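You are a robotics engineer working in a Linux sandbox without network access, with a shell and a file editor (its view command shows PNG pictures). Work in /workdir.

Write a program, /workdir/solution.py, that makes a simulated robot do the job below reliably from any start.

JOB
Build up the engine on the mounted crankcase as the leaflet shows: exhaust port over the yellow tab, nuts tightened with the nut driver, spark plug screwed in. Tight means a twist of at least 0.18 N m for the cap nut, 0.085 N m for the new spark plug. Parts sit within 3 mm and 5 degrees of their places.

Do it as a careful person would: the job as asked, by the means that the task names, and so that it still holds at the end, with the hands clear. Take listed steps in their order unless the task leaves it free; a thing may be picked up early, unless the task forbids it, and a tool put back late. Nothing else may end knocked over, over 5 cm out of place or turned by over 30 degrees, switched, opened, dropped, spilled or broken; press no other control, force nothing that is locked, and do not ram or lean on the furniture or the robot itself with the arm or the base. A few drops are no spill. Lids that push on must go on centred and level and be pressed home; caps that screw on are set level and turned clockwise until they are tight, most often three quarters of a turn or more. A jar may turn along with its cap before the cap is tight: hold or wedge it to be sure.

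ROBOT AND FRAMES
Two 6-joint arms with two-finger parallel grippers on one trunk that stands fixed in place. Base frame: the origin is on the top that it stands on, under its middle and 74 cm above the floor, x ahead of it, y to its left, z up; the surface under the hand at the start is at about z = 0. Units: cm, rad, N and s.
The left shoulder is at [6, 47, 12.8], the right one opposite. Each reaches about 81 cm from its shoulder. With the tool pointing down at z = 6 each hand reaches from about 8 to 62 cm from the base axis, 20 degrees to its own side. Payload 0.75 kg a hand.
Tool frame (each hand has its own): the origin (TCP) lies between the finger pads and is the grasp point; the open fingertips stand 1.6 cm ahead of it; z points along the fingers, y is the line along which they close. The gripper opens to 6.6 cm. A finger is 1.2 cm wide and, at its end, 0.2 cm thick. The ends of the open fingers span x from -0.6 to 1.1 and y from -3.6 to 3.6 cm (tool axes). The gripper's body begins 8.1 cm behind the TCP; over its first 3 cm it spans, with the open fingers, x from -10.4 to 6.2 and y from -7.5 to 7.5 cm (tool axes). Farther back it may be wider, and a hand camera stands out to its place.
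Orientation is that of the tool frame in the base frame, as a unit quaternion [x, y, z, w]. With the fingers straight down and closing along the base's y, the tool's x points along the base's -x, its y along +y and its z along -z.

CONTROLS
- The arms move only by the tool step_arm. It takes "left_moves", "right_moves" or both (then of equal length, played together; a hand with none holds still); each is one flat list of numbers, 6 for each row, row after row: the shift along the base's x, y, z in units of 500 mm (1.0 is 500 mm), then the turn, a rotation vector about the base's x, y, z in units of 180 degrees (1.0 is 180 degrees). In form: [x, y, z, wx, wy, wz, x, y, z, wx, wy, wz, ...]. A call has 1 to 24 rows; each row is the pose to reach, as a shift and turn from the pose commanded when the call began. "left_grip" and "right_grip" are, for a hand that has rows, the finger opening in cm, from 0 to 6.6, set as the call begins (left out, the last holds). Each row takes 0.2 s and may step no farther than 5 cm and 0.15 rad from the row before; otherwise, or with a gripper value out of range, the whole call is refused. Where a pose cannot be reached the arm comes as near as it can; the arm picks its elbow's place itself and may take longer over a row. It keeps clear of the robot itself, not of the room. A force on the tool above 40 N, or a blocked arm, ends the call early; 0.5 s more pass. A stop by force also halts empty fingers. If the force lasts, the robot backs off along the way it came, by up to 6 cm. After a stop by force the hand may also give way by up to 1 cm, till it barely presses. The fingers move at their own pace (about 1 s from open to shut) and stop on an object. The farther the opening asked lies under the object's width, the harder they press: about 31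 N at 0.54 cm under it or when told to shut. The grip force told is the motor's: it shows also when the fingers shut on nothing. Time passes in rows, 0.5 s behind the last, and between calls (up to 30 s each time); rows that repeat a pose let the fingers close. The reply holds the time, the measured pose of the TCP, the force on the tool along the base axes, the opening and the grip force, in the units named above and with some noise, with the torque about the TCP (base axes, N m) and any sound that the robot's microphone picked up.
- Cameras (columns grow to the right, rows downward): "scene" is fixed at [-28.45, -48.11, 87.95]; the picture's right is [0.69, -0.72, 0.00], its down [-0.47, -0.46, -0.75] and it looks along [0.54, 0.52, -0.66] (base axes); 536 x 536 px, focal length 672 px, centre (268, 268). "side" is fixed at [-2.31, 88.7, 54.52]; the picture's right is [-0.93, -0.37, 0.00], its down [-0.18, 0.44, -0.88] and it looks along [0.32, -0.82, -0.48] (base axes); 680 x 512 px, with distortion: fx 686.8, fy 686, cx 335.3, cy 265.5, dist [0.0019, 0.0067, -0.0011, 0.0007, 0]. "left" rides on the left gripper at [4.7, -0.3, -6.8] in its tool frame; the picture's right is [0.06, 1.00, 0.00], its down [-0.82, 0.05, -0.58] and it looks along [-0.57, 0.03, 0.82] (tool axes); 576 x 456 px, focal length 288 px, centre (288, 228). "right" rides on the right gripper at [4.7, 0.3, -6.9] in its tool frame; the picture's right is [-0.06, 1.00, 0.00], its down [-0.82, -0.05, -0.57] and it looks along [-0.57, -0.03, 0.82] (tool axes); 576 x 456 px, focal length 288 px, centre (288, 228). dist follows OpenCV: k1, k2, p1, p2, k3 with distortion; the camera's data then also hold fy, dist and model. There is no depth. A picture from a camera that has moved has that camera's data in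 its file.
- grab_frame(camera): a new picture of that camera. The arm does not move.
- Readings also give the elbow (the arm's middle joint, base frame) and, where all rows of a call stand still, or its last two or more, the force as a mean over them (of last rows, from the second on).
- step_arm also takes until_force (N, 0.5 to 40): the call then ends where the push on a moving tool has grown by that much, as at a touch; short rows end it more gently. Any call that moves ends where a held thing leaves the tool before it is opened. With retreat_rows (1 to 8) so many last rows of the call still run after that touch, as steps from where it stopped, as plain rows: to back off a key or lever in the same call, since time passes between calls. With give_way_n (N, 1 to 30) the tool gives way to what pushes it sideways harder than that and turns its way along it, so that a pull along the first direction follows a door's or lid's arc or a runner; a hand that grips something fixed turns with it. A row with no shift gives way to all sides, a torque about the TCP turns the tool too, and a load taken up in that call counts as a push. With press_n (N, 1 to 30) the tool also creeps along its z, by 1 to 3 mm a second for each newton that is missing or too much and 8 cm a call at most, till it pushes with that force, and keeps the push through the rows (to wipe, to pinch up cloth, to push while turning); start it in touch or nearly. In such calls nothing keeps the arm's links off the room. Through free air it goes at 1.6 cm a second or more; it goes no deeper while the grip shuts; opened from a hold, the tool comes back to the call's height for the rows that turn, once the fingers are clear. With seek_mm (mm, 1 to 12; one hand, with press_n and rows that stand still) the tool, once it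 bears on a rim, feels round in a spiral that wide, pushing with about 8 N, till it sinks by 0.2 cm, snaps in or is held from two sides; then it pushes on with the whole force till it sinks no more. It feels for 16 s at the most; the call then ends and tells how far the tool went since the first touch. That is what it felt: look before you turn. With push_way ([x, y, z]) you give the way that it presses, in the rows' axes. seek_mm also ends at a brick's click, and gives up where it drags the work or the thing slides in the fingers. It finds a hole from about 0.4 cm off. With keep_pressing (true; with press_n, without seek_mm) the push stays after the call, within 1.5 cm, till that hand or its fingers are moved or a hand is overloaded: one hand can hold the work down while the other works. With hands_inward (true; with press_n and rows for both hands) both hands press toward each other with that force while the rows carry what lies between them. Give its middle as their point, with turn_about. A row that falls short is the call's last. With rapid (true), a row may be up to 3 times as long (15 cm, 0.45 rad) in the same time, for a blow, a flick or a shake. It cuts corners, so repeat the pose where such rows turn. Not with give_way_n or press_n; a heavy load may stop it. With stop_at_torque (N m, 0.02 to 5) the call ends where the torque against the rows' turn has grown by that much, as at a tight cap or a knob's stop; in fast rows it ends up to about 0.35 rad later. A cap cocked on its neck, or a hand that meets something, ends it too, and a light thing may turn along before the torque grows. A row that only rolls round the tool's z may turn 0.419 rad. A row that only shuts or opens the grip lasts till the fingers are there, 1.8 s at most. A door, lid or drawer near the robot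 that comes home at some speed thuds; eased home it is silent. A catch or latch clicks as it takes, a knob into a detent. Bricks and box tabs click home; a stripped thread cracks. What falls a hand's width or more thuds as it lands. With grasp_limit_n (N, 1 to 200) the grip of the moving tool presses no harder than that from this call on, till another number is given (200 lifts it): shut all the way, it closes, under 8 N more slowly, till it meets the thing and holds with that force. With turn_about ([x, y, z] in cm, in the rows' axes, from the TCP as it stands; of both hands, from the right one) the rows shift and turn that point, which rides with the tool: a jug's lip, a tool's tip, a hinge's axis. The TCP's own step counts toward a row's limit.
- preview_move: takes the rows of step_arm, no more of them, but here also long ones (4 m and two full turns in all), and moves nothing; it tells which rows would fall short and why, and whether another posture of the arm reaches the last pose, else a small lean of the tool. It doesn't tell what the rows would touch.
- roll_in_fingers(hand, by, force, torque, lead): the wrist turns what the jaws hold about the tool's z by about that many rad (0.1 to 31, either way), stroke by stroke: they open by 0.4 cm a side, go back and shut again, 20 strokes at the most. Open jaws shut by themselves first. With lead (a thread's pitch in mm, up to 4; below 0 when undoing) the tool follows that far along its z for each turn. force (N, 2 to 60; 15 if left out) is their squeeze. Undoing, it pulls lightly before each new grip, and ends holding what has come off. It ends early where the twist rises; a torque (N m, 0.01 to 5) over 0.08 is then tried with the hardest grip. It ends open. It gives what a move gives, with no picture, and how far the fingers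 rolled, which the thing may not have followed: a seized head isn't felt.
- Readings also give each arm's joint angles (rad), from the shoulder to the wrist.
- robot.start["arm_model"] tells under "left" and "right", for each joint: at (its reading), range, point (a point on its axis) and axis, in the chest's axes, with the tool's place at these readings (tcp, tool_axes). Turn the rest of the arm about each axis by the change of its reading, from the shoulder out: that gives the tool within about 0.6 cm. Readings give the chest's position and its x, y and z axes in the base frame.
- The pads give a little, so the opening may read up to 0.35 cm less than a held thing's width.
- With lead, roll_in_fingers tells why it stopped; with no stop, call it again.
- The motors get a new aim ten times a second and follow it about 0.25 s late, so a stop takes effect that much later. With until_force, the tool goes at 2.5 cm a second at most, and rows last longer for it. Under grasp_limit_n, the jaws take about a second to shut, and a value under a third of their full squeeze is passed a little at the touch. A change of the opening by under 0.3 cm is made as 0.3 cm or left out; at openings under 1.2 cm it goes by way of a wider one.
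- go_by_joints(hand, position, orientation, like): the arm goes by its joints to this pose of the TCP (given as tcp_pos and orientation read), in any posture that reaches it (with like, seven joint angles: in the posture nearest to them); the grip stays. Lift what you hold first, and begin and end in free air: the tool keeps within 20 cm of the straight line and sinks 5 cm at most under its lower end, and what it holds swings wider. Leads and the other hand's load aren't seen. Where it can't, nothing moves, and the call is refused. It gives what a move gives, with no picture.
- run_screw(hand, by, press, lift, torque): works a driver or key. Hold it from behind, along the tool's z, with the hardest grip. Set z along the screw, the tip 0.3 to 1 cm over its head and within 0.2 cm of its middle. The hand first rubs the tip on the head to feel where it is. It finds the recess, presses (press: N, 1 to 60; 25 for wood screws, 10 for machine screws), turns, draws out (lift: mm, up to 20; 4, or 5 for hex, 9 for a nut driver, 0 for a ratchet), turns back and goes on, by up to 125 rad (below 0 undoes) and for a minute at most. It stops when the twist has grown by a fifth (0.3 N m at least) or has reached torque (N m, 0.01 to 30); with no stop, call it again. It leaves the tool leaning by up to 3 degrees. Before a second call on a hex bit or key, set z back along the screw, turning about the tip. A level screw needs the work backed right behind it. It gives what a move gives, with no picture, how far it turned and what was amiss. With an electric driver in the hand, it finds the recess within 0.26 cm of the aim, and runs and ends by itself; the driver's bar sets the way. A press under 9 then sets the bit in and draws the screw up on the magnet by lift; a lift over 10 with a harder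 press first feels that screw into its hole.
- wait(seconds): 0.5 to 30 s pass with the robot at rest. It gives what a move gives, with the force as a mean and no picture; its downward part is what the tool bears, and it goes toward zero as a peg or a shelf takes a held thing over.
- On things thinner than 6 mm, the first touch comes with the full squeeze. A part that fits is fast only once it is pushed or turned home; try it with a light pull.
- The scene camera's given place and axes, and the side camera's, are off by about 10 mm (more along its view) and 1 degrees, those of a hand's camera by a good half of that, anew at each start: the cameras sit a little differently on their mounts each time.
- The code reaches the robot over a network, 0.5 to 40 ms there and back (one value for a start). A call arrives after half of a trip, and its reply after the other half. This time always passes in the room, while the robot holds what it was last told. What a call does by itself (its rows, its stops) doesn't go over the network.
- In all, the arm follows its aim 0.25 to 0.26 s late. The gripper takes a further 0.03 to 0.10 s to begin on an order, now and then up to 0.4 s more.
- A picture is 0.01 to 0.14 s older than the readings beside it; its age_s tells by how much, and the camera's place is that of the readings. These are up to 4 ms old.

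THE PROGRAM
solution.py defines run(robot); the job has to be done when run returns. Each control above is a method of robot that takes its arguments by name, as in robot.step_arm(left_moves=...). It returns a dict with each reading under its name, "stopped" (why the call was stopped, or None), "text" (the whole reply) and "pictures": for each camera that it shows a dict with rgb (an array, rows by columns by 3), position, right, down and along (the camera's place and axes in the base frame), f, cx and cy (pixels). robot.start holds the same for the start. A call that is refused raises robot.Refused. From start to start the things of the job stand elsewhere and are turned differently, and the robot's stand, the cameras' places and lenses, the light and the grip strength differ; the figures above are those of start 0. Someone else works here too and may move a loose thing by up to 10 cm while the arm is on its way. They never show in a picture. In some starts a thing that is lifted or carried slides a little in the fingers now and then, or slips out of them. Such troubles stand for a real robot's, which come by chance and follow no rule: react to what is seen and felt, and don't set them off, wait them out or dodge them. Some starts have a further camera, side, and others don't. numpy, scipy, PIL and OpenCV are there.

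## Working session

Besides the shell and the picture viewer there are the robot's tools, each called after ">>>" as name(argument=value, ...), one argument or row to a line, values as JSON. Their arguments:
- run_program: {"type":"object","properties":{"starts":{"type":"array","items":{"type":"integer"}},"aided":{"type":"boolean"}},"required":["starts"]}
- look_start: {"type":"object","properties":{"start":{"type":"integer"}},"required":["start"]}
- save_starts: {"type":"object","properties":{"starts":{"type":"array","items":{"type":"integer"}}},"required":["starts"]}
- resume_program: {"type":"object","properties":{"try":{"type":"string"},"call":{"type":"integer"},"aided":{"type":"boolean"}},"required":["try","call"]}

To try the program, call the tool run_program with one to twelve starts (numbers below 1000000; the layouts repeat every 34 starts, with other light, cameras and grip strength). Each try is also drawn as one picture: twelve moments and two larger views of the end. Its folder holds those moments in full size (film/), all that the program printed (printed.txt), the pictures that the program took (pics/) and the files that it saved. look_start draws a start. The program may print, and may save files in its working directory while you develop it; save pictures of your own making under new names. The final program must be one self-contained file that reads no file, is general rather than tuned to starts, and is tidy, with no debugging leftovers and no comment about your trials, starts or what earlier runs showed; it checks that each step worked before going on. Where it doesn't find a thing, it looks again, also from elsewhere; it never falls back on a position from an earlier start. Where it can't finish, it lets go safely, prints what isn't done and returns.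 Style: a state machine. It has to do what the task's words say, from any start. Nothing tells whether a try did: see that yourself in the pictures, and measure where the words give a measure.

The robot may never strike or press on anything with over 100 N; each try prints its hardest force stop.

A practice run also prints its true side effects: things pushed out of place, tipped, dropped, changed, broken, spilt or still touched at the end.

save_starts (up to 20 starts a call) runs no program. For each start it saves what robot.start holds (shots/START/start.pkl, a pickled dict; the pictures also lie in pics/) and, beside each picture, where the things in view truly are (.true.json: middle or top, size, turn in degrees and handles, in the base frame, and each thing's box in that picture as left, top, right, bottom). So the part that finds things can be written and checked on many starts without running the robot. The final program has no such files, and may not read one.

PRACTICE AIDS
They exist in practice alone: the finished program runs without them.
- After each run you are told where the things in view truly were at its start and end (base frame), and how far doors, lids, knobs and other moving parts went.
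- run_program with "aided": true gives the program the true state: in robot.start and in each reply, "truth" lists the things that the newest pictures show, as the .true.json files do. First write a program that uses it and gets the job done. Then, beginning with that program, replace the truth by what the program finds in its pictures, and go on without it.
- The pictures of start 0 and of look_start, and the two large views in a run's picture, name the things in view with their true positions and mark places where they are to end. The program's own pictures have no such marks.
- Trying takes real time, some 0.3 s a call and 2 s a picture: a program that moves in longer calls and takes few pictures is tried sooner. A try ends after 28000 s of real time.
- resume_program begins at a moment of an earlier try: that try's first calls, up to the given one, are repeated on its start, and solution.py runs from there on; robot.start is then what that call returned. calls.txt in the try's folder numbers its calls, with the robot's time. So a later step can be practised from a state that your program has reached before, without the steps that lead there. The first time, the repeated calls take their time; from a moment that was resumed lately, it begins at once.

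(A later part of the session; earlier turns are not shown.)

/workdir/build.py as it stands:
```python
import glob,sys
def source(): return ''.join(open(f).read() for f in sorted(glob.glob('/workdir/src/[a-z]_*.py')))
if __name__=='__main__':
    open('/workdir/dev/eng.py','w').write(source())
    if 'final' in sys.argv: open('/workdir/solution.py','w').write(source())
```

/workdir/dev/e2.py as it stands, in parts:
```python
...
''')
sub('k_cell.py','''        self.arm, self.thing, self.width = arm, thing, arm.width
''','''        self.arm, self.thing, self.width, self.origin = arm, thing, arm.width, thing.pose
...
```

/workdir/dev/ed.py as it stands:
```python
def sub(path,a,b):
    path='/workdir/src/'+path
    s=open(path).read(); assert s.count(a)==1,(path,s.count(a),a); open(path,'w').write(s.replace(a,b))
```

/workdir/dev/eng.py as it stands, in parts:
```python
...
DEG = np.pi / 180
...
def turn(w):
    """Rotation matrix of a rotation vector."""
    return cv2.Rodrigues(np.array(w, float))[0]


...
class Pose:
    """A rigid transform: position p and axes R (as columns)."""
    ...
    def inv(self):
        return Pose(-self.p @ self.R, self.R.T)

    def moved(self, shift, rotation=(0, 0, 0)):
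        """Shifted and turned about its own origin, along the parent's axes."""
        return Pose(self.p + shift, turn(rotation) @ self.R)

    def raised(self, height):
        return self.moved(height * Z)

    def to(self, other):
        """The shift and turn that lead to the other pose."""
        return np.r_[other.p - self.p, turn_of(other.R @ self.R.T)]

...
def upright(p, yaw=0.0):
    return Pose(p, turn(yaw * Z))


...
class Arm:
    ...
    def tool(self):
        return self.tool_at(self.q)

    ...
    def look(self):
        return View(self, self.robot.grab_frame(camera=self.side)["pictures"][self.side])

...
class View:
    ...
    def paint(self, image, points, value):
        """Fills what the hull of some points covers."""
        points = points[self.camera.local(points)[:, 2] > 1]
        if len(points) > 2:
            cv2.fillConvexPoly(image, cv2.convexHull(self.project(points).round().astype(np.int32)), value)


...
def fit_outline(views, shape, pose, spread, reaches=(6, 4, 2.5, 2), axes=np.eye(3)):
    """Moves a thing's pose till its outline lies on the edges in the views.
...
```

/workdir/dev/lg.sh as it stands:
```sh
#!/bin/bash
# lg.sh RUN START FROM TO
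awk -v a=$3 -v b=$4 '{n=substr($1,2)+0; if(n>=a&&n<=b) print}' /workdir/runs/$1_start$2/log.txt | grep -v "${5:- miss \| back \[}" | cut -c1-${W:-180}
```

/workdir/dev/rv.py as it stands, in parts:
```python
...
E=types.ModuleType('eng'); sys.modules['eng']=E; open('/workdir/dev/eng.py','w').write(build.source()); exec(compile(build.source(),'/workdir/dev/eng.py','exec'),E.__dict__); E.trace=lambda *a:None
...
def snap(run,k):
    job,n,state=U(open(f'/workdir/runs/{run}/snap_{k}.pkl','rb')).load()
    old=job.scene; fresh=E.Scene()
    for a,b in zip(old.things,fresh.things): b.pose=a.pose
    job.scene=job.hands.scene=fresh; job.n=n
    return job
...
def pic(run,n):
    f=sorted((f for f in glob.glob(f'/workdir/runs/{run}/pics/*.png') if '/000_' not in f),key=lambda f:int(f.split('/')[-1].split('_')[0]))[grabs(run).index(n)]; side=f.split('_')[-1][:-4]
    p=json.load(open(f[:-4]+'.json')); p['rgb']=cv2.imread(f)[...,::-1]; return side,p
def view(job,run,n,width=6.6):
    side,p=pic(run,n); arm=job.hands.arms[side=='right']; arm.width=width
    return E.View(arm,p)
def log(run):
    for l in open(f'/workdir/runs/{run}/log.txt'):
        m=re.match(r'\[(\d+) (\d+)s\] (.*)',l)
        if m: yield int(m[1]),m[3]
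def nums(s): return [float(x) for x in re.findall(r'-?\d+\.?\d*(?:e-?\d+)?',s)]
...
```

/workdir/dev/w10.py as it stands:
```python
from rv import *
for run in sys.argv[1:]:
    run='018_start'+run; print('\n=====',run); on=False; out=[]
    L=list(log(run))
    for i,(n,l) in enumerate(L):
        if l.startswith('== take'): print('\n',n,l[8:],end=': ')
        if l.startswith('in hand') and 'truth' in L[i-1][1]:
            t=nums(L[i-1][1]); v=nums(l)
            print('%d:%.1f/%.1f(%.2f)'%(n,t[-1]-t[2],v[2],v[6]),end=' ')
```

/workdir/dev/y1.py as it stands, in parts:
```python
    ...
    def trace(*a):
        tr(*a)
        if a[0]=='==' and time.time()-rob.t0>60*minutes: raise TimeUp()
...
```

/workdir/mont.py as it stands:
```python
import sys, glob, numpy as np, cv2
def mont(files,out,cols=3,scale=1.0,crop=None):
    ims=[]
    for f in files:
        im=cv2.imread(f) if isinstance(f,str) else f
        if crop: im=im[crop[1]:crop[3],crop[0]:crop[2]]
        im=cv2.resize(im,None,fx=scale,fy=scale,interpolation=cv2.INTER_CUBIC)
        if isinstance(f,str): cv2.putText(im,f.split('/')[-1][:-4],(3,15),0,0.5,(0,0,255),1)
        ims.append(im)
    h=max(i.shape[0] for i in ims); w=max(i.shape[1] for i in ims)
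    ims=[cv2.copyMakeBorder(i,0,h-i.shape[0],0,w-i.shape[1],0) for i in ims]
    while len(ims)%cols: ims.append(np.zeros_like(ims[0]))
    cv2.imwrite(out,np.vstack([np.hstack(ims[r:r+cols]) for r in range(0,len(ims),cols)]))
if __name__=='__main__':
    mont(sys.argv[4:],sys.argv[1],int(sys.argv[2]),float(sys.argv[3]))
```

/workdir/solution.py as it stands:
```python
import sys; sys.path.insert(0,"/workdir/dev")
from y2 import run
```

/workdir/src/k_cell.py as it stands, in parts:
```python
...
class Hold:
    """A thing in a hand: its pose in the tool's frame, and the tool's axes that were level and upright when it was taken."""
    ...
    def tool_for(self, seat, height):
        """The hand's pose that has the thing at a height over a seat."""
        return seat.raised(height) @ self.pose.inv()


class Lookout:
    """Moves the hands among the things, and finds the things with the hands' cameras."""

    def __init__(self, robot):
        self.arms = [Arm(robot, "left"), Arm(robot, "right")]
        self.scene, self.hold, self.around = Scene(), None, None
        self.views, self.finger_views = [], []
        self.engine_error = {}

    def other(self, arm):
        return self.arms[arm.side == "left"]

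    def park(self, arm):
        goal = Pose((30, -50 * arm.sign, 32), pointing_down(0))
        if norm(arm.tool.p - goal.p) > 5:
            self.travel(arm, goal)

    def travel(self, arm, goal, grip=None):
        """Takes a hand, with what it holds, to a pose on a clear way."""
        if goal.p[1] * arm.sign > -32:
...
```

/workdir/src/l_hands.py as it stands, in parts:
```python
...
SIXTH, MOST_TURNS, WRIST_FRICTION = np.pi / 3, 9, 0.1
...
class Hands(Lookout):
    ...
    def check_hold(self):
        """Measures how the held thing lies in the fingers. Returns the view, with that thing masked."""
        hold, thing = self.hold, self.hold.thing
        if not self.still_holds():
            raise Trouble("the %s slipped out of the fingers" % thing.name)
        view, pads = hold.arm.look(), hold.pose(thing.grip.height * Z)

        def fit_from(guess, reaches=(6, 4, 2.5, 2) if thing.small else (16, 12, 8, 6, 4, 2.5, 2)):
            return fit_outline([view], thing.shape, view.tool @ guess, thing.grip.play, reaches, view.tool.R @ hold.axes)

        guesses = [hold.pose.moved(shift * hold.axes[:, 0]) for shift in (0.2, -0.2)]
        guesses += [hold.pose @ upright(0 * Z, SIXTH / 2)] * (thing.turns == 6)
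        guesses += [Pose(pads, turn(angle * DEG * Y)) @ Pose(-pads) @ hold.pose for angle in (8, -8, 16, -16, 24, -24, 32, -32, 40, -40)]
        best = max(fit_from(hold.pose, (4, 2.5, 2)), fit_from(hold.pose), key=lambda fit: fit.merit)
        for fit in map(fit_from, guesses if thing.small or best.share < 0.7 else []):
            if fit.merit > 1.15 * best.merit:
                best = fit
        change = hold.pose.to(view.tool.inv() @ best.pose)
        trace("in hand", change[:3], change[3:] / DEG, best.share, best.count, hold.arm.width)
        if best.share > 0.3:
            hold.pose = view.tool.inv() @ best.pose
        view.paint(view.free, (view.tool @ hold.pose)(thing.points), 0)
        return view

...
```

```bash
cd /workdir/dev; W=200 ./lg.sh 018 24 360 412 "NOTHING"; python3 w10.py 24 9 32 12 3 | cut -c1-1500
```

```text
[362 570s]    regain [-0.03  1.36  0.   -0.78  0.59  0.34]
[363 570s]    anchor [ 0.   -0.01  0.01] [-0.  0. -0.]
[363 570s]    miss [ 0.05 -0.16 -0.79] [-1.02  0.53 -0.43]
[364 572s]    miss [ 0.04 -0.12 -0.78] [-0.8   0.65 -0.27]
[365 572s]    miss [ 0.04 -0.13 -0.78] [-0.84  0.51 -0.2 ]
[366 573s]    miss [ 0.04 -0.14 -0.78] [-0.97  0.37 -0.04]
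[367 574s]    miss [ 0.04 -0.14 -0.78] [-0.97  0.37  0.08]
[368 575s] carry 0.878
[370 576s]    truth [30.1, -0.6, 24.4] [17.4, 31.4] yaw -121.0 tilt 4 mine [29.83 -0.18 26.88]
[370 576s] in hand [ 0.98 -0.08 -0.73] [0.82 5.15 1.5 ] 0.24 47.914 2.52
[370 576s] head [-0.01 -0.04 -0.01] -0.493 0.711 71.787
[370 576s] XCH [0. 0. 0.] [0. 0. 0.]
[373 579s]    miss [-0.05 -0.1  -0.22] [-0.42  0.17  0.04]
[374 580s]    miss [ 0.   -0.1  -0.21] [-0.49 -0.12 -0.04]
[375 580s]    miss [ 0.02 -0.08 -0.2 ] [-0.4  -0.19 -0.04]
[376 581s]    miss [ 0.03 -0.09 -0.2 ] [-0.44 -0.17 -0.01]
[377 582s]    miss [ 0.04 -0.09 -0.2 ] [-0.44 -0.17 -0.01]
[380 585s]    miss [ 0.05 -0.19 -0.64] [-0.62  0.39 -0.48]
[381 586s]    miss [ 0.04 -0.2  -0.62] [-0.58  0.42 -0.32]
[382 587s]    miss [ 0.08 -0.21 -0.62] [-0.69 -0.1  -0.28]
[383 588s]    miss [ 0.12 -0.16 -0.61] [-0.44 -0.34  0.04]
[384 589s]    miss [ 0.11 -0.16 -0.61] [-0.47 -0.29 -0.06]
[385 591s] probe [-0.18  0.4   2.49] asked 0.77 [10.1 14.5 14.1]
[388 598s] probe [-0.2   0.52  2.41] asked 0.3 [-3.8 -3.  15.4]
[388 598s] XNUT 0 C 0 z 2.485 2.434 2.408 f 6.9 stop 0 fit [0. 0. 0.] 0.0 0.0 0.0 end [-0.2   0.52] pitch -32.259 y [-0.88 -0.47] right
[389 599s] carry 0.878
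[391 601s]    truth [30.1, -0.5, 25.1] [18.1, 32.1] yaw -121.0 tilt 3 mine [29.8  -0.07 27.48]
[391 601s] in hand [ 2.04  0.05 -1.39] [-0.25 15.08  1.44] 0.259 49.811 2.51
[391 601s] head [-0.03 -0.04 -0.01] -0.457 0.728 61.156
[391 601s] XCH [0. 0. 0.] [0. 0. 0.]
[392 602s]    miss [-0.05 -0.13  0.03] [-0.33  0.29 -0.25]
[393 603s]    miss [-0.04 -0.13  0.03] [-0.45  0.39 -0.3 ]
[394 604s]    miss [-0.   -0.09  0.02] [-0.28  0.19 -0.16]
[395 604s]    miss [-0.   -0.09  0.02] [-0.28  0.19 -0.16]
[396 605s]    miss [ 0.   -0.1   0.02] [-0.36  0.23 -0.12]
[399 608s]    miss [ 0.01 -0.28 -0.53] [-1.16  0.02  0.03]
[400 609s]    miss [ 0.01 -0.23 -0.53] [-1.17  0.06 -0.22]
[401 610s]    miss [ 0.   -0.2  -0.52] [-1.02  0.18 -0.31]
[402 611s]    miss [ 0.01 -0.2  -0.52] [-0.98  0.11 -0.16]
[403 612s]    miss [ 0.01 -0.15 -0.52] [-0.76  0.24 -0.06]
[404 614s] probe [-0.04  0.33  2.41] asked 0.77 [ 9.3 13.3 13.7]
[407 621s] probe [-0.2   0.66  2.33] asked 0.3 [ 5.4  8.1 26.1]
[407 621s] XNUT 0 D 0 z 2.414 2.384 2.328 f 4.4 stop 0 fit [0. 0. 0.] 0.0 0.0 0.0 end [-0.2   0.66] pitch -32.258 y [-0.88 -0.47] right
[408 622s] carry 0.878
[410 623s]    truth [30.0, -0.5, 25.1] [18.2, 32.1] yaw -122.0 tilt 3 mine [29.76 -0.11 27.47]
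[410 623s] in hand [-0.64 -0.03  0.32] [ -0.01 -10.96  -0.35] 0.287 55.768 2.52
[410 623s] head [-0.02 -0.05 -0.02] -0.505 0.738 64.237
[410 623s] XCH [0. 0. 0.] [0. 0. 0.]
[411 624s]    miss [-0.08 -0.11  0.03] [ 0.1   0.16 -0.26]
[412 625s]    miss [-0.   -0.03  0.01] [-0.04  0.22 -0.38]

===== 018_start24

 80 fit the base gasket: 87:0.0/0.0(0.85) 91:-0.1/0.0(0.79) 101:0.0/-0.0(0.84) 
 112 fit the barrel: 124:-0.1/-0.0(0.93) 127:0.6/0.7(0.90) 137:-0.0/-0.0(0.89) 
 149 fit the head gasket: 157:0.1/0.0(0.89) 162:-0.0/0.0(0.96) 175:-0.1/-0.0(0.94) 
 183 fit the head: 192:-0.0/-0.0(0.86) 197:0.7/0.7(0.84) 206:-0.0/0.0(0.91) 
 215 start cap nut 1: 224:-0.0/0.0(0.64) 227:0.3/0.0(0.86) 
 250 start cap nut 2: 260:0.0/-0.0(0.81) 264:0.0/0.0(0.73) 
 283 start cap nut 3: 291:-0.0/0.0(0.83) 295:0.0/-0.0(0.87) 
 315 start cap nut 4: 324:0.0/0.0(0.83) 328:0.1/-0.0(0.79) 
 341 tighten cap nut 1: 349:2.5/-1.2(0.20) 352:2.5/-1.2(0.26) 370:2.5/-0.7(0.24) 391:2.4/-1.4(0.26) 410:2.4/0.3(0.29) 427:2.3/0.0(0.31) 444:2.0/0.0(0.31) 461:1.8/-0.1(0.34) 476:1.7/-0.0(0.34) 486:1.5/-0.0(0.31) 489:1.4/0.1(0.36) 502:1.4/0.2(0.31) 505:1.2/-0.2(0.35) 520:1.2/-0.1(0.31) 523:1.3/0.1(0.37) 534:1.0/0.1(0.29) 538:1.0/0.0(0.39) 540:0.9/-0.0(0.36) 552:0.9/0.1(0.31) 555:0.9/0.1(0.40) 565:0.9/0.6(0.34) 568:0.7/-0.1(0.54) 583:0.6/-1.7(0.59) 586:0.2/-0.1(0.88) 589:-0.1/0.1(0.83) 596:-0.1/-0.2(0.84) 
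 599 tighten cap nut 2: 611:1.1/0.2(0.35) 613:0.9/-0.1(0.45) 624:1.0/0.3(0.54) 636:0.5/-0.1(0.49) 655:0.4/-0.2(0.53) 671:0.4/-0.1(0.51) 686:0.4/0.0(0.50) 699:0.5/-0.1(0.50) 715:0.6/0.0(0.50) 724:0.3/-0.0(0.56) 728:0.4/-0.0(0.48) 737:0.3/-0.3(0.50) 740:0.3/-0.1(0.55) 753:0.2/-0.4(0.56) 756:0.2/0.0(0.56) 765:0.2/-0.1(0.53) 769:0.2/0.2(0.54) 771:0.2/-0.2(0.56) 780:0.2/0.2(0.71) 783:-0.1/0.0(0.79) 793:-0.1/-0.3(0.72) 
 796 tighten cap nut 3: 804:-0.0/0.1(0.65) 807:-0.2/-0.0(0.75) 817:-0.2/0.0(0.72) 831:-0.2/-0.1(0.71) 841:-0.1/-0.2(0.70) 855:-0.1/-0.1(0.70) 869:-0.1/-0.1(0.70) 880:-0.1/-0.1(0.64) 894:-0.1/-0.3(0.66) 900:-0.1/-0.2(0.63) 903:-0.1/-0.0(0.67) 912:-0.1/-0.2(0.66) 
 915 tighten cap nut 4: 924:-0.1/0.0(0.64) 927:-0.1/-0.1(0.56) 940:-0.1/-0.0(0.52) 954:-0.1/-0.1(0.60) 970:-0.2/-0.1(0.67) 987:-0.1/-0.1(0.67) 1003:-0.2/-0.1(0.70) 1017:0.1/-0.1(0.67) 1032:-0.1/-0.1(0.70) 1040:-0.1/-0.0(0.66) 
 1104 put the driver back: 1115:-0.1/-0.1(0.87) 1120:-0.1/-0.0(0.96) 1123:-0.0/-0.0(0.95) 1125:-0.1/-0.0(0.97) 1128:-0.1/-0.0(0.95) 1130:-0.1/-0.0(0.97) 1133:-0.1/-0.0(0.96) 1138:-0.1/-0.0(0.91) 
 1146 put the driver back: 1154:-0.1/0.1(0.75) 1157:-0.1/-0.0(0.81) 1160:-0.0/0.0(0.81) 1163:-0.1/0.0(0.66) 1201:-0.1/-0.1(0.70) 1215:0.2/0.3(0.62) 1228:-0.2/0.0(0.62) 1242:-0.1/-0.1(0.66) 1259:-0.1/-0.0(0.68) 1305:-0.3/-0.4(0.80) 1309:-0.1/0.0(0.74) 1369:-0.2/-0.1(0.65) 1372:-0.2/-0.2(0.69) 1375:-0.1/-0.1(0.72) 
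 1387 screw in the spark plug: 1395:0.0/-0.0(0.68) 
 1416 screw in the spark plug: 
 1424 screw in the spark plug: 
===== 018_start9

 81 fit the base gasket: 88:-0.1/-0.0(0.80) 91:0.2/0.3(0.88) 95:0.0/-0.0(0.82) 
 109 fit the barrel: 121:-0.0/-0.0(0.85) 124:0.0/-0.0(0.80) 133:-0.0/-0.0(0.80) 
 146 fit the head gasket: 154:0.0/0.0(0.85) 157:0.0/0.0(0.89) 165:-0.1/-0.0(0.78) 
 172 fit the head: 180:-0.0/0.0(0.77) 184:-0.0/0.0(0.75) 192:-0.1/-0.0(0.78) 
 203 start cap nut 1: 213:0.1/-0.0(0.87) 218:0.3/0.0(0.84) 
 242 start cap nut 2: 253:0.1/0.0(0.86) 256:0.1/-0.0(0.93) 
 280 start cap nut 3: 294:0.0/-0.0(0.81) 299:0.2/0.0(0.58) 
 318 start cap nut 4: 327:-0.1/-0.0(0.79) 331:-0.1/-0.0(0.80) 
 347 tighten cap nut 1: 356:2.8/-0.2(0.25) 359:2.6/-0.9(0.35) 361:2.6/0.5(0.36) 374:2.4/0.1(0.25) 385:2.4/-0.5(0.27) 400:2.4/-0.5(0.27) 414:2.4/-0.5(0.26) 430:2.4/-0.5(0.28) 443:2.4/-1.4(0.28) 454:2.7/-0.0(0.25) 467:2.8/-1.1(0.20) 
 524 tighten cap nut 1: 535:0.1/0.1(0.81) 541:-0.1/0.0(0.94) 551:-0.0/-0.0(0.88) 
 554 tighten cap nut 2: 565:-0.0/0.0(0.60) 569:-0.1/0.0(0.67) 578:-0.1/-0.0(0.65) 591:-0.1/0.0(0.64) 604:-0.1/0.0(0.65) 621:-0.1/0.0(0.61) 633:-0.1/0.0(0.59) 647:-0.1/0.0(0.62) 657:-0.1/0.0(0.66) 668:-0.1/0.0(0.67) 
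 672 tighten cap nut 3: 680:-0.1/-0.0(0.58) 683:-0.1/0.1(0.57) 694:-0.2/-0.0(0.57) 710:-0.1/-0.0(0.63) 720:-0.1/-0.1(0.65) 732:-0.1/-0.0(0.59) 746:-0.1/-0.0(0.56) 758:-0.1/-0.0(0.57) 767:-0.2/-0.3(0.57) 780:-0.1/-0.3(0.61) 783:-0.0/0.0(0.63) 789:-0.1/-0.3(0.57) 792:-0.1/0.0(0.66) 803:-0.1/-0.0(0.61) 
 806 tighten cap nut 4: 814:0.0/-0.1(0.58) 817:-0.1/0.0(0.59) 829:-0.1/0.0(0.55) 847:0.3/-0.2(0.44) 859:0.4/-0.2(0.49) 875:0.3/-0.3(0.50) 892:0.2/-0.3(0.54) 909:0.2/-0.7(0.51) 927:0.2/-0.1(0.66) 930:-0.0/0.0(0.66) 938:-0.0/-0.1(0.58) 943:-0.0/-0.1(0.62) 952:-0.1/-0.2(0.60) 
 1012 put the driver back: 1023:-0.1/-0.0(0.73) 1026:0.0/0.0(0.92) 1070:0.0/0.0(0.85) 1083:-0.0/0.0(0.86) 1100:-0.1/-0.0(0.89) 1114:-0.1/0.0(0.91) 1131:-0.0/0.0(0.81) 1143:-0.0/0.0(0.78) 
 1152 screw in the spark plug: 1162:0.0/-0.0(0.78) 1165:0.1/-0.0(0.79) 
 1175 screw in the spark plug: 1188:-0.0/0.0(0.70) 1193:0.1/0.0(0.69) 1195:-0.0/0.0(0.69) 
===== 018_start32

 80 fit the base gasket: 88:-0.0/-0.0(0.91) 92:-0.0/0.0(0.92) 98:-0.0/-0.0(0.88) 
 111 fit the barrel: 124:-0.1/-0.0(0.94) 129:0.4/0.5(0.87) 139:0.0/0.0(0.92) 
 153 fit the head gasket: 162:-0.1/-0.0(0.94) 
 178 fit the head gasket: 185:0.0/0.1(0.93) 188:0.0/0.0(0.92) 196:-0.0/-0.0(0.88) 
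 205 fit the head: 219:-0.0/-0.0(0.79) 222:0.1/0.0(0.80) 227:-0.1/-0.0(0.82) 
 238 start cap nut 1: 249:0.0/-0.1(0.73) 252:0.0/-0.0(0.75) 263:0.0/0.0(0.83) 
 283 start cap nut 2: 293:0.1/-0.0(0.69) 297:0.0/0.0(0.69) 
 320 start cap nut 3: 330:0.1/-0.1(0.54) 334:0.1/-0.0(0.87) 
 355 start cap nut 4: 369:0.0/-0.0(0.86) 374:0.2/-0.0(0.83) 378:0.3/-0.0(0.89) 382:0.3/-0.2(0.65) 
 395 start cap nut 4: 405:-0.0/-0.0(0.87) 408:0.3/0.0(0.81) 411:0.1/0.1(0.64) 
 433 start cap nut 4: 440:0.0/-0.0(0.55) 443:0.1/-0.0(0.80) 
 459 tighten cap nut 1: 468:0.0/0.0(0.59) 472:-0.1/0.0(0.57) 484:-0.1/-0.0(0.58) 499:-0.1/-0.1(0.60) 515:-0.2/-0.1(0.64) 530:0.3/-0.3(0.53) 543:0.4/-0.2(0.56) 553:0.3/-0.4(0.53) 567:0.2/-0.3(0.55) 578:0.2/-0.3(0.57) 582:0.2/-0.0(0.56) 592:0.1/-0.1(0.75) 595:-0.0/-0.0(0.73) 607:-0.1/0.0(0.72) 610:-0.1/-0.1(0.73) 623:-0.1/-0.1(0.71) 627:-0.1/-0.1(0.69) 629:-0.1/-0.0(0.70) 642:-0.1/-0.0(0.71) 645:-0.2/-0.1(0.67) 654:-0.2/-0.1(0.69) 657:-0.1/-0.1(0.69) 669:-0.2/-0.0(0.70) 672:-0.1/-0.1(0.70) 680:-0.1/-0.1(0.73) 684:-0.1/-0.1(0.73) 686:-0.1/-0.0(0.72) 694:-0.1/-0.1(0.72) 697:-0.2/-0.1(0.75) 707:-0.1/-0.1(0.70) 710:-0.1/-0.1(0.74) 723:-0.2/0.0(0.71) 726:-0.1/-0.2(0.74) 733:-0.2/-0.0(0.71) 737:-0.2/-0.2(0.70) 741:0.3/0.2(0.67) 
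 749 tighten cap nut 1: 757:0.0/0.1(0.75) 760:-0.0/0.0(0.61) 768:-0.1/-0.1(0.62) 
 771 tighten cap nut 2: 779:0.1/0.2(0.60) 781:-0.1/-0.0(0.63) 789:-0.1/-0.0(0.62) 805:-0.1/-0.0(0.56) 821:-0.1/0.0(0.60) 836:-0.1/-0.0(0.60) 852:-0.1/-0.0(0.60) 865:-0.1/-0.0(0.55) 878:-0.1/-0.0(0.58) 883:-0.1/-0.0(0.63) 
 887 tighten cap nut 3: 895:0.0/0.1(0.63) 898:-0.1/0.0(0.53) 911:-0.1/0.0(0.56) 921:-0.1/-0.0(0.55) 937:-0.1/-0.1(0.55) 951:0.2/0.3(0.57) 960:-0.1/-0.0(0.60) 969:-0.0/-0.0(0.57) 983:0.0/0.1(0.58) 996:-0.1/-0.1(0.64) 999:-0.0/-0.0(0.58) 1007:-0.1/-0.0(0.64) 1010:-0.1/-0.0(0.63) 1020:-0.1/-0.1(0.66) 1023:-0.0/-0.1(0.61) 1031:-0.2/-0.2(0.63) 1035:-0.1/-0.0(0.59) 1038:-0.1/0.1(0.67) 1050:-0.1/-0.1(0.59) 
 1053 tighten cap nut 4: 1061:-0.1/0.0(0.70) 1064:-0.1/0.0(0.63) 1073:-0.1/0.0(0.65) 1088:0.7/-0.0(0.54) 1107:0.6/-0.1(0.60) 1123:0.5/-0.1(0.56) 1138:0.4/-0.3(0.56) 1152:0.4/-0.2(0.59) 1166:0.3/-0.3(0.52) 1171:0.2/-0.3(0.55) 1174:0.3/-0.0(0.47) 1185:0.2/-0.1(0.49) 1188:0.2/-0.2(0.53) 1198:0.1/-0.2(0.51) 1201:0.4/-0.1(0.56) 1209:0.1/-0.7(0.52) 1213:0.1/-0.0(0.51) 1216:0.1/-0.1(0.54) 1224:-0.1/0.3(0.70) 1227:-0.1/0.1(0.67) 1237:-0.1/-0.2(0.69) 1240:-0.1/0.0(0.64) 1249:-0.1/-0.2(0.70) 1252:-0.1/0.0(0.66) 1262:-0.1/-0.1(0.75) 
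 1293 put the driver back: 1303:-0.1/-0.0(0.59) 1306:0.1/-0.0(0.61) 1352:0.0/-0.1(0.62) 1368:0.1/0.0(0.64) 1381:0.0/-0.0(0.61) 1391:0.0/0.0(0.60) 1405:-0.0/-0.0(0.61) 1417:0.0/-0.0(0.58) 
 1426 screw in the spark plug: 1436:0.1/-0.0(0.68) 1440:0.1/0.1(0.73) 
===== 018_start12

 79 fit the base gasket: 86:-0.0/0.0(0.94) 91:-0.1/-0.0(0.93) 99:-0.1/-0.0(0.88) 
 120 fit the barrel: 131:-0.1/-0.0(0.95) 134:0.6/0.7(0.92) 137:-0.1/0.0(0.90) 
 149 fit the head gasket: 156:0.0/0.0(0.96) 
 163 fit the head gasket: 170:0.0/0.0(0.96) 175:0.6/0.6(0.95) 187:0.0/0.0(0.81) 
 194 fit the head: 204:0.0/-0.0(0.84) 207:0.3/0.4(0.86) 214:-0.1/-0.0(0.87) 
 225 start cap nut 1: 235:0.1/0.0(0.87) 240:0.0/-0.0(0.98) 
 259 start cap nut 2: 267:-0.0/-0.0(0.67) 270:-0.1/0.0(0.91) 
 291 start cap nut 3: 298:-0.0/-0.0(0.92) 301:0.2/0.0(0.81) 
 317 start cap nut 4: 324:-0.1/-0.0(0.92) 327:-0.0/0.0(0.93) 
 339 tighten cap nut 1: 347:-0.0/0.0(0.65) 350:0.3/-0.2(0.67) 359:0.3/-0.0(0.66) 371:0.4/-0.0(0.69) 387:0.4/-0.1(0.68) 399:0.4/-0.1(0.68) 412:0.7/0.1(0.68) 426:0.4/-0.1(0.65) 439:0.3/-0.1(0.63) 451:0.2/-0.0(0.65) 454:0.3/-0.0(0.60) 465:0.2/-0.3(0.63) 468:0.3/-0.0(0.62) 478:0.2/-0.2(0.62) 481:0.2/-0.0(0.67) 493:0.2/-0.1(0.63) 497:0.1/-0.0(0.68) 500:0.2/-0.0(0.57) 511:0.1/-0.3(0.61) 514:0.1/-0.0(0.63) 524:0.4/-0.1(0.56) 527:0.1/-0.0(0.64) 537:0.0/-0.1(0.72) 
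 540 tighten cap nut 2: 549:-0.0/0.0(0.62) 552:-0.1/0.1(0.67) 564:-0.1/0.0(0.63) 576:-0.2/-0.1(0.71) 589:-0.2/-0.0(0.67) 603:-0.1/-0.0(0.65) 620:-0.1/-0.0(0.64) 631:-0.1/-0.0(0.67) 646:-0.1/-0.0(0.64) 651:-0.1/-0.1(0.66) 654:-0.1/-0.0(0.72) 664:-0.1/-0.1(0.74) 
 667 tighten cap nut 3: 679:-0.0/0.0(0.66) 681:-0.2/-0.0(0.68) 686:-0.2/0.0(0.67) 700:-0.2/-0.0(0.69) 713:-0.2/-0.0(0.76) 729:-0.1/-0.1(0.74) 739:-0.2/-0.0(0.73) 750:-0.2/-0.1(0.71) 765:-0.2/-0.1(0.75) 778:-0.1/-0.3(0.72) 781:-0.2/-0.0(0.67) 787:-0.1/-0.1(0.69) 
 790 tighten cap nut 4: 798:-0.1/0.1(0.69) 801:-0.2/0.0(0.74) 811:-0.1/-0.0(0.75) 825:-0.2/-0.1(0.72) 839:-0.2/-0.1(0.74) 854:-0.1/-0.1(0.72) 869:-0.1/-0.0(0.71) 879:0.3/-0.2(0.63) 894:0.4/-0.2(0.68) 906:0.3/-0.1(0.68) 
 942 put the driver back: 950:-0.1/0.1(0.88) 954:-0.1/-0.0(0.93) 1001:-0.2/-0.1(0.83) 1011:-0.0/0.0(0.88) 1024:-0.1/-0.0(0.90) 1041:-0.2/0.2(0.64) 1057:-0.3/-0.1(0.68) 1103:-0.3/0.0(0.75) 1162:-0.8/-2.2(0.38) 1165:-0.8/-1.9(0.56) 1170:-0.7/-0.4(0.85) 1182:-0.1/-0.0(0.81) 
 1194 screw in the spark plug: 1208:-0.1/-0.1(0.70) 1211:0.0/-0.0(0.71) 
 1222 screw in the spark plug: 1234:0.0/-0.0(0.73) 1238:0.1/-0.0(0.50) 1246:-0.1/-0.0(0.50) 1256:-0.1/-0.0(0.55) 1258:-0.2/0.0(0.54) 1267:-0.2/-0.0(0.53) 
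===== 018_start3

 81 fit the base gasket: 88:0.0/0.0(0.91) 94:-0.0/0.0(0.95) 102:0.0/0.0(0.92) 
 115 fit the barrel: 125:-0.1/-0.1(0.97) 130:-0.1/0.0(0.98) 
 141 fit the barrel: 153:-0.1/-0.0(0.82) 157:-0.0/-0.0(0.84) 162:-0.0/-0.0(0.87) 
 175 fit the head gasket: 184:-0.0/0.0(0.94) 188:-0.1/0.0(0.84) 193:-0.1/0.0(0.87) 
 201 fit the head: 210:-0.1/-0.1(0.85) 214:-0.0/-0.0(0.84) 221:-0.1/-0.0(0.89) 
 232 start cap nut 1: 243:0.1/0.0(0.66) 248:0.0/0.0(0.76) 
 273 start cap nut 2: 282:0.1/-0.0(0.74) 285:0.0/-0.0(0.67) 
 304 start cap nut 3: 318:-0.1/-0.0(0.83) 324:-0.1/-0.0(0.87) 
 342 start cap nut 4: 350:-0.0/-0.0(0.77) 353:0.0/0.0(0.90) 
 371 tighten cap nut 1: 379:-0.1/0.0(0.68) 383:-0.1/-0.0(0.72) 390:-0.2/0.0(0.69) 399:-0.2/0.0(0.72) 413:-0.2/-0.0(0.63) 424:-0.2/0.0(0.68) 438:-0.1/-0.0(0.64) 452:-0.1/-0.0(0.74) 465:-0.1/-0.0(0.69) 478:-0.2/-0.1(0.67) 
 481 tighten cap nut 2: 488:-0.1/-0.1(0.69) 491:-0.2/-0.0(0.61) 496:-0.1/0.0(0.65) 509:-0.2/-0.2(0.59) 524:-0.2/0.0(0.65) 541:-0.1/-0.1(0.60) 550:-0.1/0.0(0.64) 561:-0.1/-0.1(0.64) 571:-0.1/-0.2(0.64) 576:-0.2/-0.2(0.70) 579:-0.2/-0.1(0.66) 589:-0.1/-0.3(0.73) 
 592 tighten cap nut 3: 599:-0.2/-0.2(0.63) 602:-0.2/0.0(0.77) 611:-0.1/0.1(0.66) 627:-0.1/-0.0(0.58) 640:-0.1/-0.3(0.61) 656:-0.1/-0.2(0.64) 671:-0.1/-0.1(0.62) 682:-0.2/-0.0(0.62) 700:-0.1/0.0(0.65) 707:-0.2/-0.5(0.65) 711:-0.2/0.0(0.66) 721:-0.2/-0.3(0.68) 724:-0.1/-0.2(0.68) 732:-0.2/-0.3(0.68) 
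 735 tighten cap nut 4: 747:-0.1/-0.2(0.66) 750:-0.1/0.0(0.77) 761:-0.2/0.0(0.77) 774:-0.2/-0.2(0.77) 787:-0.1/-0.1(0.77) 805:-0.1/-0.0(0.73) 820:-0.1/-0.2(0.74) 833:-0.1/-0.3(0.77) 849:-0.2/-0.1(0.73) 854:-0.2/-0.2(0.73) 
 916 put the driver back: 927:-0.1/0.0(0.64) 930:-0.1/-0.0(0.92) 974:-0.2/-0.4(0.80) 986:-0.2/0.0(0.82) 1000:-0.2/-0.0(0.80) 1015:-0.2/-0.0(0.81) 1030:-0.1/-0.1(0.82) 1081:-0.2/-0.4(0.40) 1084:-0.2/-0.1(0.88) 1086:-0.2/0.0(0.97) 1089:-0.1/0.0(0.95) 1091:-0.1/0.0(0.94) 1094:-0.1/-0.0(0.93) 1097:-0.1/-0.0(0.95) 
 1105 put the driver back: 1114:-0.1/0.1(0.62) 1117:-0.1/-0.0(0.77) 1128:-0.1/-0.0(0.78) 
 1136 screw in the spark plug: 1150:0.1/-0.0(0.80) 1154:0.2/0.0(0.83) 
```

```bash
cd /workdir/dev; W=200 ./lg.sh 018 24 341 353 "NOTHING"; W=200 ./lg.sh 018 9 347 361 "NOTHING"; cat > w11.py <<'EOF'
from rv import *
ims=[]
for run,n in (('018_start24',349),('018_start24',352),('018_start24',804),('018_start9',356),('018_start9',359),('018_start32',1088)):
    side,p=pic(run,n); ims.append(p['rgb'][...,::-1].copy())
cv2.imwrite('view/a.png',np.vstack([np.hstack(ims[:3]),np.hstack(ims[3:])]))
EOF
python3 w11.py
```

```text
[341 541s]    truth [37.3, -42.7, 8.5] [1.6, 15.4] yaw -117.0 tilt 0 mine [ 37.33 -42.73   8.37]
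[341 541s] confirm nut driver 0.778 286.349 tint 1.0 [ 0.06 -0.    0.05] [ 0.02 -0.16  0.12]
[341 541s] == decide tighten cap nut 1
[341 541s] off seat [  7.61 -42.54 -15.78] [-0.02 -0.04  4.72]
[341 541s] == take tighten cap nut 1
[341 541s] plan right 1.284 2.58 0.0 tilts 29.968 30.0 True
[344 547s]    truth [37.3, -42.7, 8.5] [1.6, 15.4] yaw -117.0 tilt 0 mine [ 37.37 -42.74   8.42]
[344 547s] confirm nut driver 0.838 137.468 tint 1.0 [ 0.06 -0.07  0.03] [-0.14  0.04 -0.29]
[345 548s]    miss [-0.09  0.12  0.04] [ 0.32  0.03 -0.02]
[346 552s]    miss [ 0.04 -0.04  0.02] [ 0.37  0.19 -0.05]
[347 554s] gripped 2.52 2.58 [ 0.06 -0.08  0.24]
[349 555s]    truth [37.4, -43.2, 9.4] [2.4, 16.5] yaw -116.0 tilt 5 mine [ 37.27 -42.82  11.92]
[349 555s] in hand [ 1.82  0.1  -1.25] [-0.66 11.21  0.33] 0.205 35.961 2.52
[349 555s] == put tighten cap nut 1
[349 555s] carry 0.878
[352 560s]    truth [30.1, -0.6, 25.3] [18.2, 32.3] yaw -121.0 tilt 5 mine [29.84 -0.24 27.77]
[352 560s] in hand [ 1.92  0.04 -1.17] [-0.54 13.17  1.03] 0.261 50.685 2.51
[352 560s] head [-0.01 -0.05 -0.02] -0.343 0.785 68.259
[347 539s]    truth [36.4, -42.9, 8.5] [1.6, 15.4] yaw -104.0 tilt 0 mine [ 37.12 -43.07   8.48]
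[347 539s] confirm nut driver 0.775 311.574 tint 1.0 [-0.09  0.04  0.04] [-0.17 -0.06  0.23]
[347 539s] == decide tighten cap nut 1
[347 539s] off seat [ 11.58 -42.78 -15.7 ] [ -0.14  -0.06 -29.72]
[347 539s] == take tighten cap nut 1
[347 539s] plan right 0.417 2.58 0.0 tilts 14.863 15.0 True
[350 544s]    truth [36.4, -42.9, 8.5] [1.6, 15.4] yaw -104.0 tilt 0 mine [ 37.02 -43.01   8.53]
[350 544s] confirm nut driver 0.831 261.662 tint 1.0 [ 0.06 -0.1   0.02] [-0.31  0.12 -0.05]
[351 545s]    miss [ 0.03 -0.1   0.05] [ 0.13 -0.19 -0.28]
[352 549s]    miss [ 0.12 -0.03  0.05] [ 0.19 -0.32 -0.26]
[353 550s]    miss [-0.02 -0.02  0.1 ] [-0.01  0.21 -0.06]
[354 551s] gripped 2.53 2.58 [-0.05  0.03  0.12]
[356 553s]    truth [36.3, -43.1, 9.2] [2.2, 16.1] yaw -104.0 tilt 2 mine [ 37.06 -43.15  11.96]
[356 553s] in hand [ 0.29  0.   -0.16] [-0.23  1.07 -0.22] 0.252 67.847 2.55
[356 553s] == put tighten cap nut 1
[356 553s] carry 0.311
[359 559s]    truth [25.6, -0.8, 25.0] [17.9, 32.0] yaw -75.0 tilt 5 mine [25.96 -0.46 27.63]
[359 559s] in hand [ 2.28  0.11 -0.86] [-0.24 13.81  0.97] 0.348 92.855 2.55
[359 559s] carry 0.821
[361 560s]    truth [25.5, -0.4, 24.8] [17.8, 31.9] yaw -74.0 tilt 8 mine [26.03 -0.51 27.35]
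[361 560s] in hand [-0.87 -0.19  0.48] [ 1.03 -5.07 -0.22] 0.358 101.444 2.55
[361 560s] head [-0.05  0.08  0.03] -0.105 0.839 72.146
```

View /workdir/dev/view/a.png

```text
The path /workdir/dev/view/a.png does not exist. Please provide a valid path.
```

```bash
cd /workdir/dev; ls view | head -3; ls -la view/a.png ../view/a.png; grep -n "chdir" -r ../build.py ../mont.py rv.py; pwd
```

```text
-rw-r--r-- 1 agent agent 2549369 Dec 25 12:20 ../view/a.png
/workdir/devls: cannot access 'view': No such file or directory
ls: cannot access 'view/a.png': No such file or directory
```

```bash
cd /workdir/dev; sed -i "s#'view/a.png'#'/workdir/view/a.png'#" w11.py; python3 w11.py
```

```text
(no output)
```

View /workdir/view/a.png

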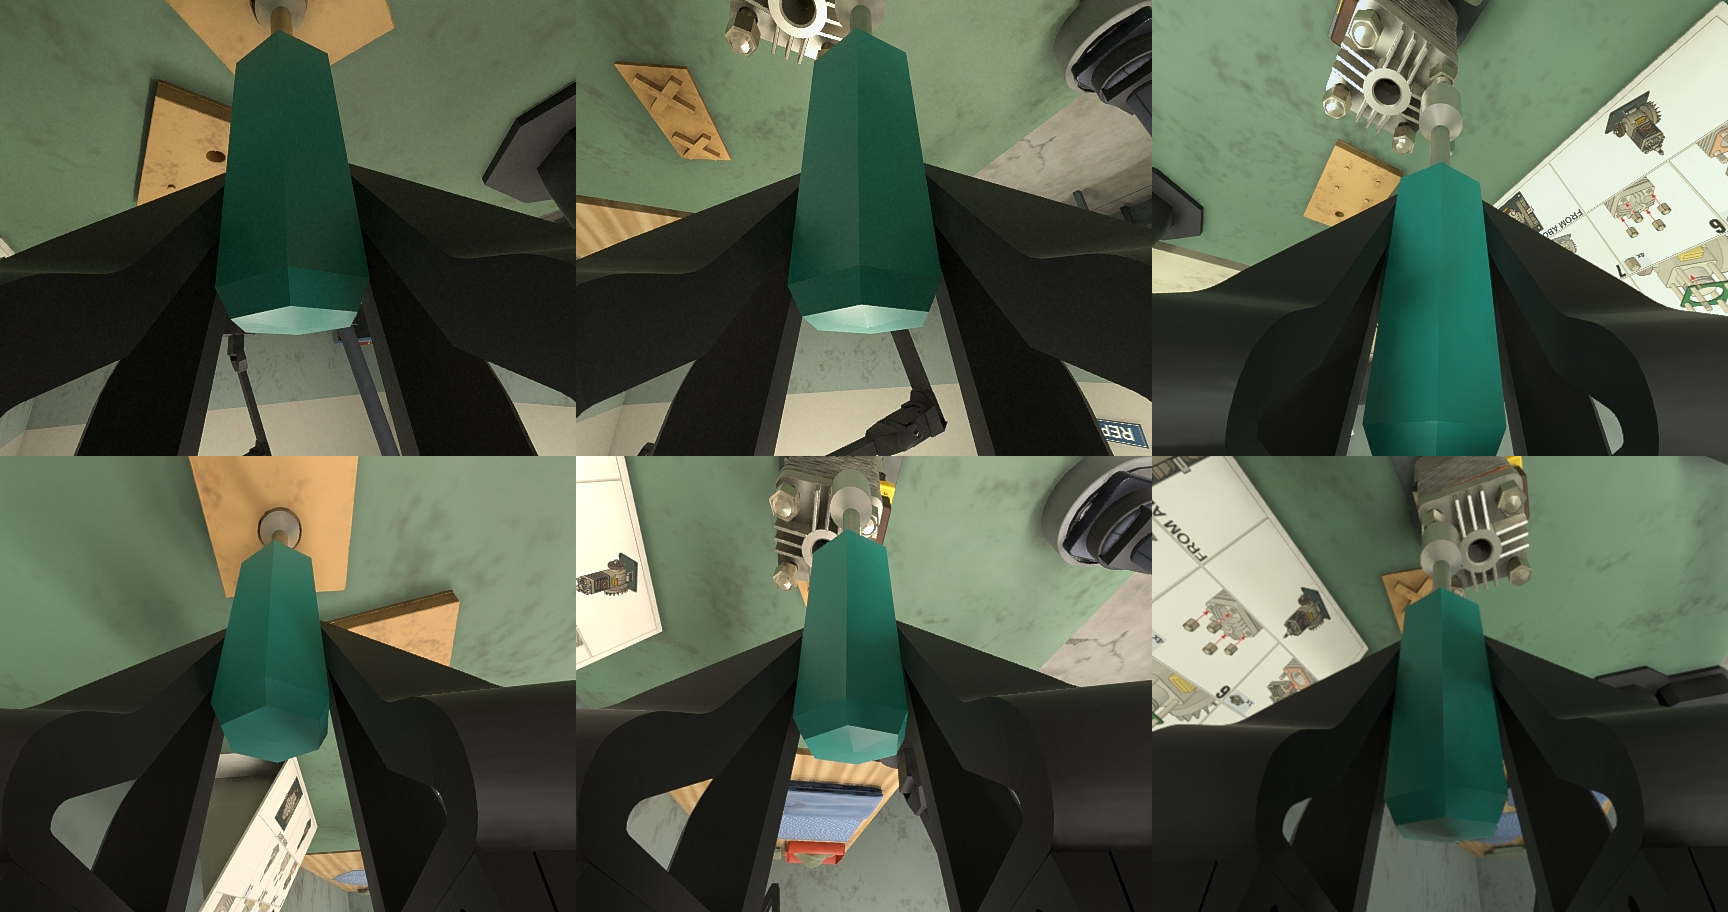

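```bash
cd /workdir/dev; cat > w12.py <<'EOF'
"""replay the in-hand looks at the driver"""
from rv import *
import multiprocessing as mp
def sequences(run,what='nut driver',key=('tighten','driver back')):
    L=list(log(run)); out=[]; cur=None
    for i,(n,l) in enumerate(L):
        if l.startswith('== take'):
            cur=[] if any(k in l for k in key) else None
            if cur is not None: out.append(cur)
        if cur is not None and l.startswith('in hand') and 'truth' in L[i-1][1]:
            t=nums(L[i-1][1]); v=nums(l); cur.append((n,np.array(t[:3]),np.array(t[-3:]),t[-4],v[-1],v[6]))
    return [s for s in out if s]
def first_hold(job,thing,v,mine):
    arm=v.arm; arm.q=v.q; y=v.tool.R[:,1]
    thing.pose=upright(mine-thing.centre,np.arctan2(y[1],y[0])-np.pi/2)
    return E.Hold(arm,thing)
def work(run):
    job=snap(run,0); thing=job.scene.driver; res=[]
    for seq in sequences(run):
        hold=None; row=[]
        for n,truth,mine,tilt,width,share in seq:
            v=view(job,run,n,width); v.arm.q=v.q
            hold=hold or first_hold(job,thing,v,mine)
            t0=time.time(); fit=hold.measure(v); dt=time.time()-t0
            c=(v.tool@hold.pose)(thing.centre)
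            row.append((n,c-truth,fit.share,fit.count,(v.tool@hold.pose).tilt/DEG,tilt,dt))
        res.append(row)
    return run,res
if __name__=='__main__':
    runs=['018_start'+s for s in sys.argv[1:]] or sorted(r.split('/')[-1] for r in glob.glob('/workdir/runs/018_*'))
    with mp.Pool(12) as P: out=P.map(work,runs)
    pickle.dump(out,open('/tmp/w12.pkl','wb')); A=[]
    for run,res in out:
        if not res: continue
        dz=np.array([r[1][2] for row in res for r in row]); m=np.median(dz); A+=list(dz-m)
        print(run,'median %.2f'%m,'n',len(dz),'sd %.3f'%np.std(dz),'t %.2f'%np.mean([r[6] for row in res for r in row]),'share %.2f'%np.median([r[2] for row in res for r in row]),'bad:',' '.join('%d:%.1f(%.2f)'%(r[0],r[1][2]-m,r[2]) for row in res for r in row if abs(r[1][2]-m)>.22)[:600])
    A=np.array(A); print('all',len(A),'>.22',(abs(A)>.22).sum(),'>.4',(abs(A)>.4).sum())
EOF
python3 - <<'EOF'
import sys; sys.path.insert(0,'/workdir/dev')
from ed import sub
sub('k_cell.py','''        return seat.raised(height) @ self.pose.inv()
''','''        return seat.raised(height) @ self.pose.inv()

    def measure(self, view):
        """Fits the thing's pose to a view of this hand's camera: it may have slid or swung in the fingers."""
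        thing, pads = self.thing, self.pose(self.thing.grip.height * Z)

        def fit_from(guess, reaches=(6, 4, 2.5, 2) if thing.small else (16, 12, 8, 6, 4, 2.5, 2)):
            return fit_outline([view], thing.shape, view.tool @ guess, thing.grip.play, reaches, view.tool.R @ self.axes)

        guesses = [self.pose.moved(shift * self.axes[:, 0]) for shift in (0.2, -0.2)]
        guesses += [self.pose @ upright(0 * Z, SIXTH / 2)] * (thing.turns == 6)
        guesses += [Pose(pads, turn(angle * DEG * Y)) @ Pose(-pads) @ self.pose for angle in (8, -8, 16, -16, 24, -24, 32, -32, 40, -40)]
        best = max(fit_from(self.pose, (4, 2.5, 2)), fit_from(self.pose), key=lambda fit: fit.merit)
        for fit in map(fit_from, guesses if thing.small or best.share < 0.7 else []):
            if fit.merit > 1.15 * best.merit:
                best = fit
        change = self.pose.to(view.tool.inv() @ best.pose)
        trace("in hand", change[:3], change[3:] / DEG, best.share, best.count, self.arm.width)
        if best.share > 0.3:
            self.pose = view.tool.inv() @ best.pose
        return best
''')
s=open('/workdir/src/l_hands.py').read()
a=s.index("        view, pads = hold.arm.look()"); b=s.index("        view.paint(view.free")
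s=s[:a]+"        view = hold.arm.look()\n        hold.measure(view)\n"+s[b:]
open('/workdir/src/l_hands.py','w').write(s)
EOF
cat ed.py; nproc; time python3 w12.py
```

```text
def sub(path,a,b):
    path='/workdir/src/'+path
    s=open(path).read(); assert s.count(a)==1,(path,s.count(a),a); open(path,'w').write(s.replace(a,b))
2
018_start12 median -0.11 n 69 sd 0.234 t 0.68 share 0.67 bad: 350:0.5(0.67) 359:0.5(0.65) 371:0.4(0.66) 387:0.5(0.67) 399:0.2(0.62) 412:0.5(0.67) 426:0.5(0.64) 439:0.4(0.60) 451:0.3(0.63) 454:0.4(0.60) 465:0.3(0.64) 468:0.4(0.62) 478:0.3(0.62) 481:0.3(0.70) 493:0.3(0.61) 497:0.3(0.68) 500:0.3(0.59) 511:0.3(0.61) 879:0.4(0.63) 894:0.5(0.70) 906:0.4(0.65) 1103:-0.3(0.77) 1162:-0.6(0.41) 1165:-0.5(0.55)
018_start18 median -0.06 n 60 sd 0.064 t 0.48 share 0.71 bad: 
018_start24 median -0.01 n 91 sd 0.880 t 0.57 share 0.58 bad: 349:2.5(0.19) 352:2.5(0.25) 370:2.5(0.27) 391:2.4(0.27) 410:2.4(0.27) 427:2.3(0.29) 444:2.2(0.29) 461:2.1(0.28) 476:2.1(0.30) 486:2.1(0.22) 489:2.0(0.32) 502:1.9(0.29) 505:1.9(0.30) 520:1.8(0.28) 523:1.7(0.31) 534:1.6(0.28) 538:1.6(0.34) 540:1.6(0.29) 552:1.7(0.27) 555:1.5(0.32) 565:1.4(0.27) 568:1.3(0.37) 583:1.3(0.27) 586:1.1(0.35) 589:1.1(0.25) 596:1.2(0.26) 611:1.1(0.37) 613:1.0(0.39) 624:0.9(0.41) 636:0.5(0.50) 655:0.4(0.53) 671:0.5(0.50) 686:0.4(0.50) 699:0.4(0.50) 715:0.4(0.51) 724:0.3(0.56) 728:0.3(0.48) 737:0.3(0.52) 740:0.3(0.55) 769:0.2(0.53) 771:0.3(0.58) 1154:-0.2(0.75) 1369:-0.2(
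018_start25 median -0.06 n 56 sd 0.191 t 0.69 share 0.67 bad: 435:0.3(0.48) 444:0.3(0.53) 461:0.3(0.55) 476:0.3(0.51) 494:0.3(0.51) 651:0.6(0.59) 654:0.5(0.57) 668:0.6(0.58) 685:0.5(0.62) 697:0.4(0.63) 710:0.4(0.61) 725:0.4(0.61) 740:0.3(0.59) 753:0.3(0.57) 762:0.3(0.63)
018_start3 median -0.14 n 63 sd 0.035 t 0.61 share 0.69 bad: 
018_start32 median -0.08 n 101 sd 0.180 t 0.53 share 0.61 bad: 530:0.5(0.52) 543:0.5(0.56) 553:0.4(0.54) 567:0.3(0.56) 578:0.3(0.60) 582:0.3(0.57) 1088:0.7(0.54) 1107:0.6(0.60) 1123:0.6(0.56) 1138:0.5(0.56) 1152:0.5(0.59) 1166:0.4(0.53) 1171:0.3(0.55) 1174:0.4(0.47) 1185:0.3(0.53) 1188:0.4(0.54) 1201:0.3(0.55)
018_start4 median -0.09 n 67 sd 0.058 t 0.73 share 0.64 bad: 
018_start6 median -0.09 n 48 sd 0.036 t 0.60 share 0.70 bad: 
018_start7 median -0.07 n 72 sd 0.137 t 0.68 share 0.62 bad: 1155:-0.3(0.66) 1233:-0.7(0.40) 1236:-0.7(0.51) 1239:-0.4(0.62) 1245:-0.3(0.69)
018_start9 median -0.02 n 59 sd 1.011 t 0.83 share 0.59 bad: 356:2.8(0.27) 359:2.6(0.37) 361:2.6(0.35) 374:2.4(0.25) 385:2.5(0.28) 400:2.5(0.27) 414:2.5(0.26) 430:2.4(0.26) 443:2.5(0.28) 454:2.8(0.22) 467:2.8(0.20) 847:0.4(0.45) 859:0.4(0.46) 875:0.4(0.48) 892:0.3(0.52) 909:0.3(0.52)
all 686 >.22 120 >.4 73
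real	0m59.097s
user	1m53.819s
sys	0m0.577s
```

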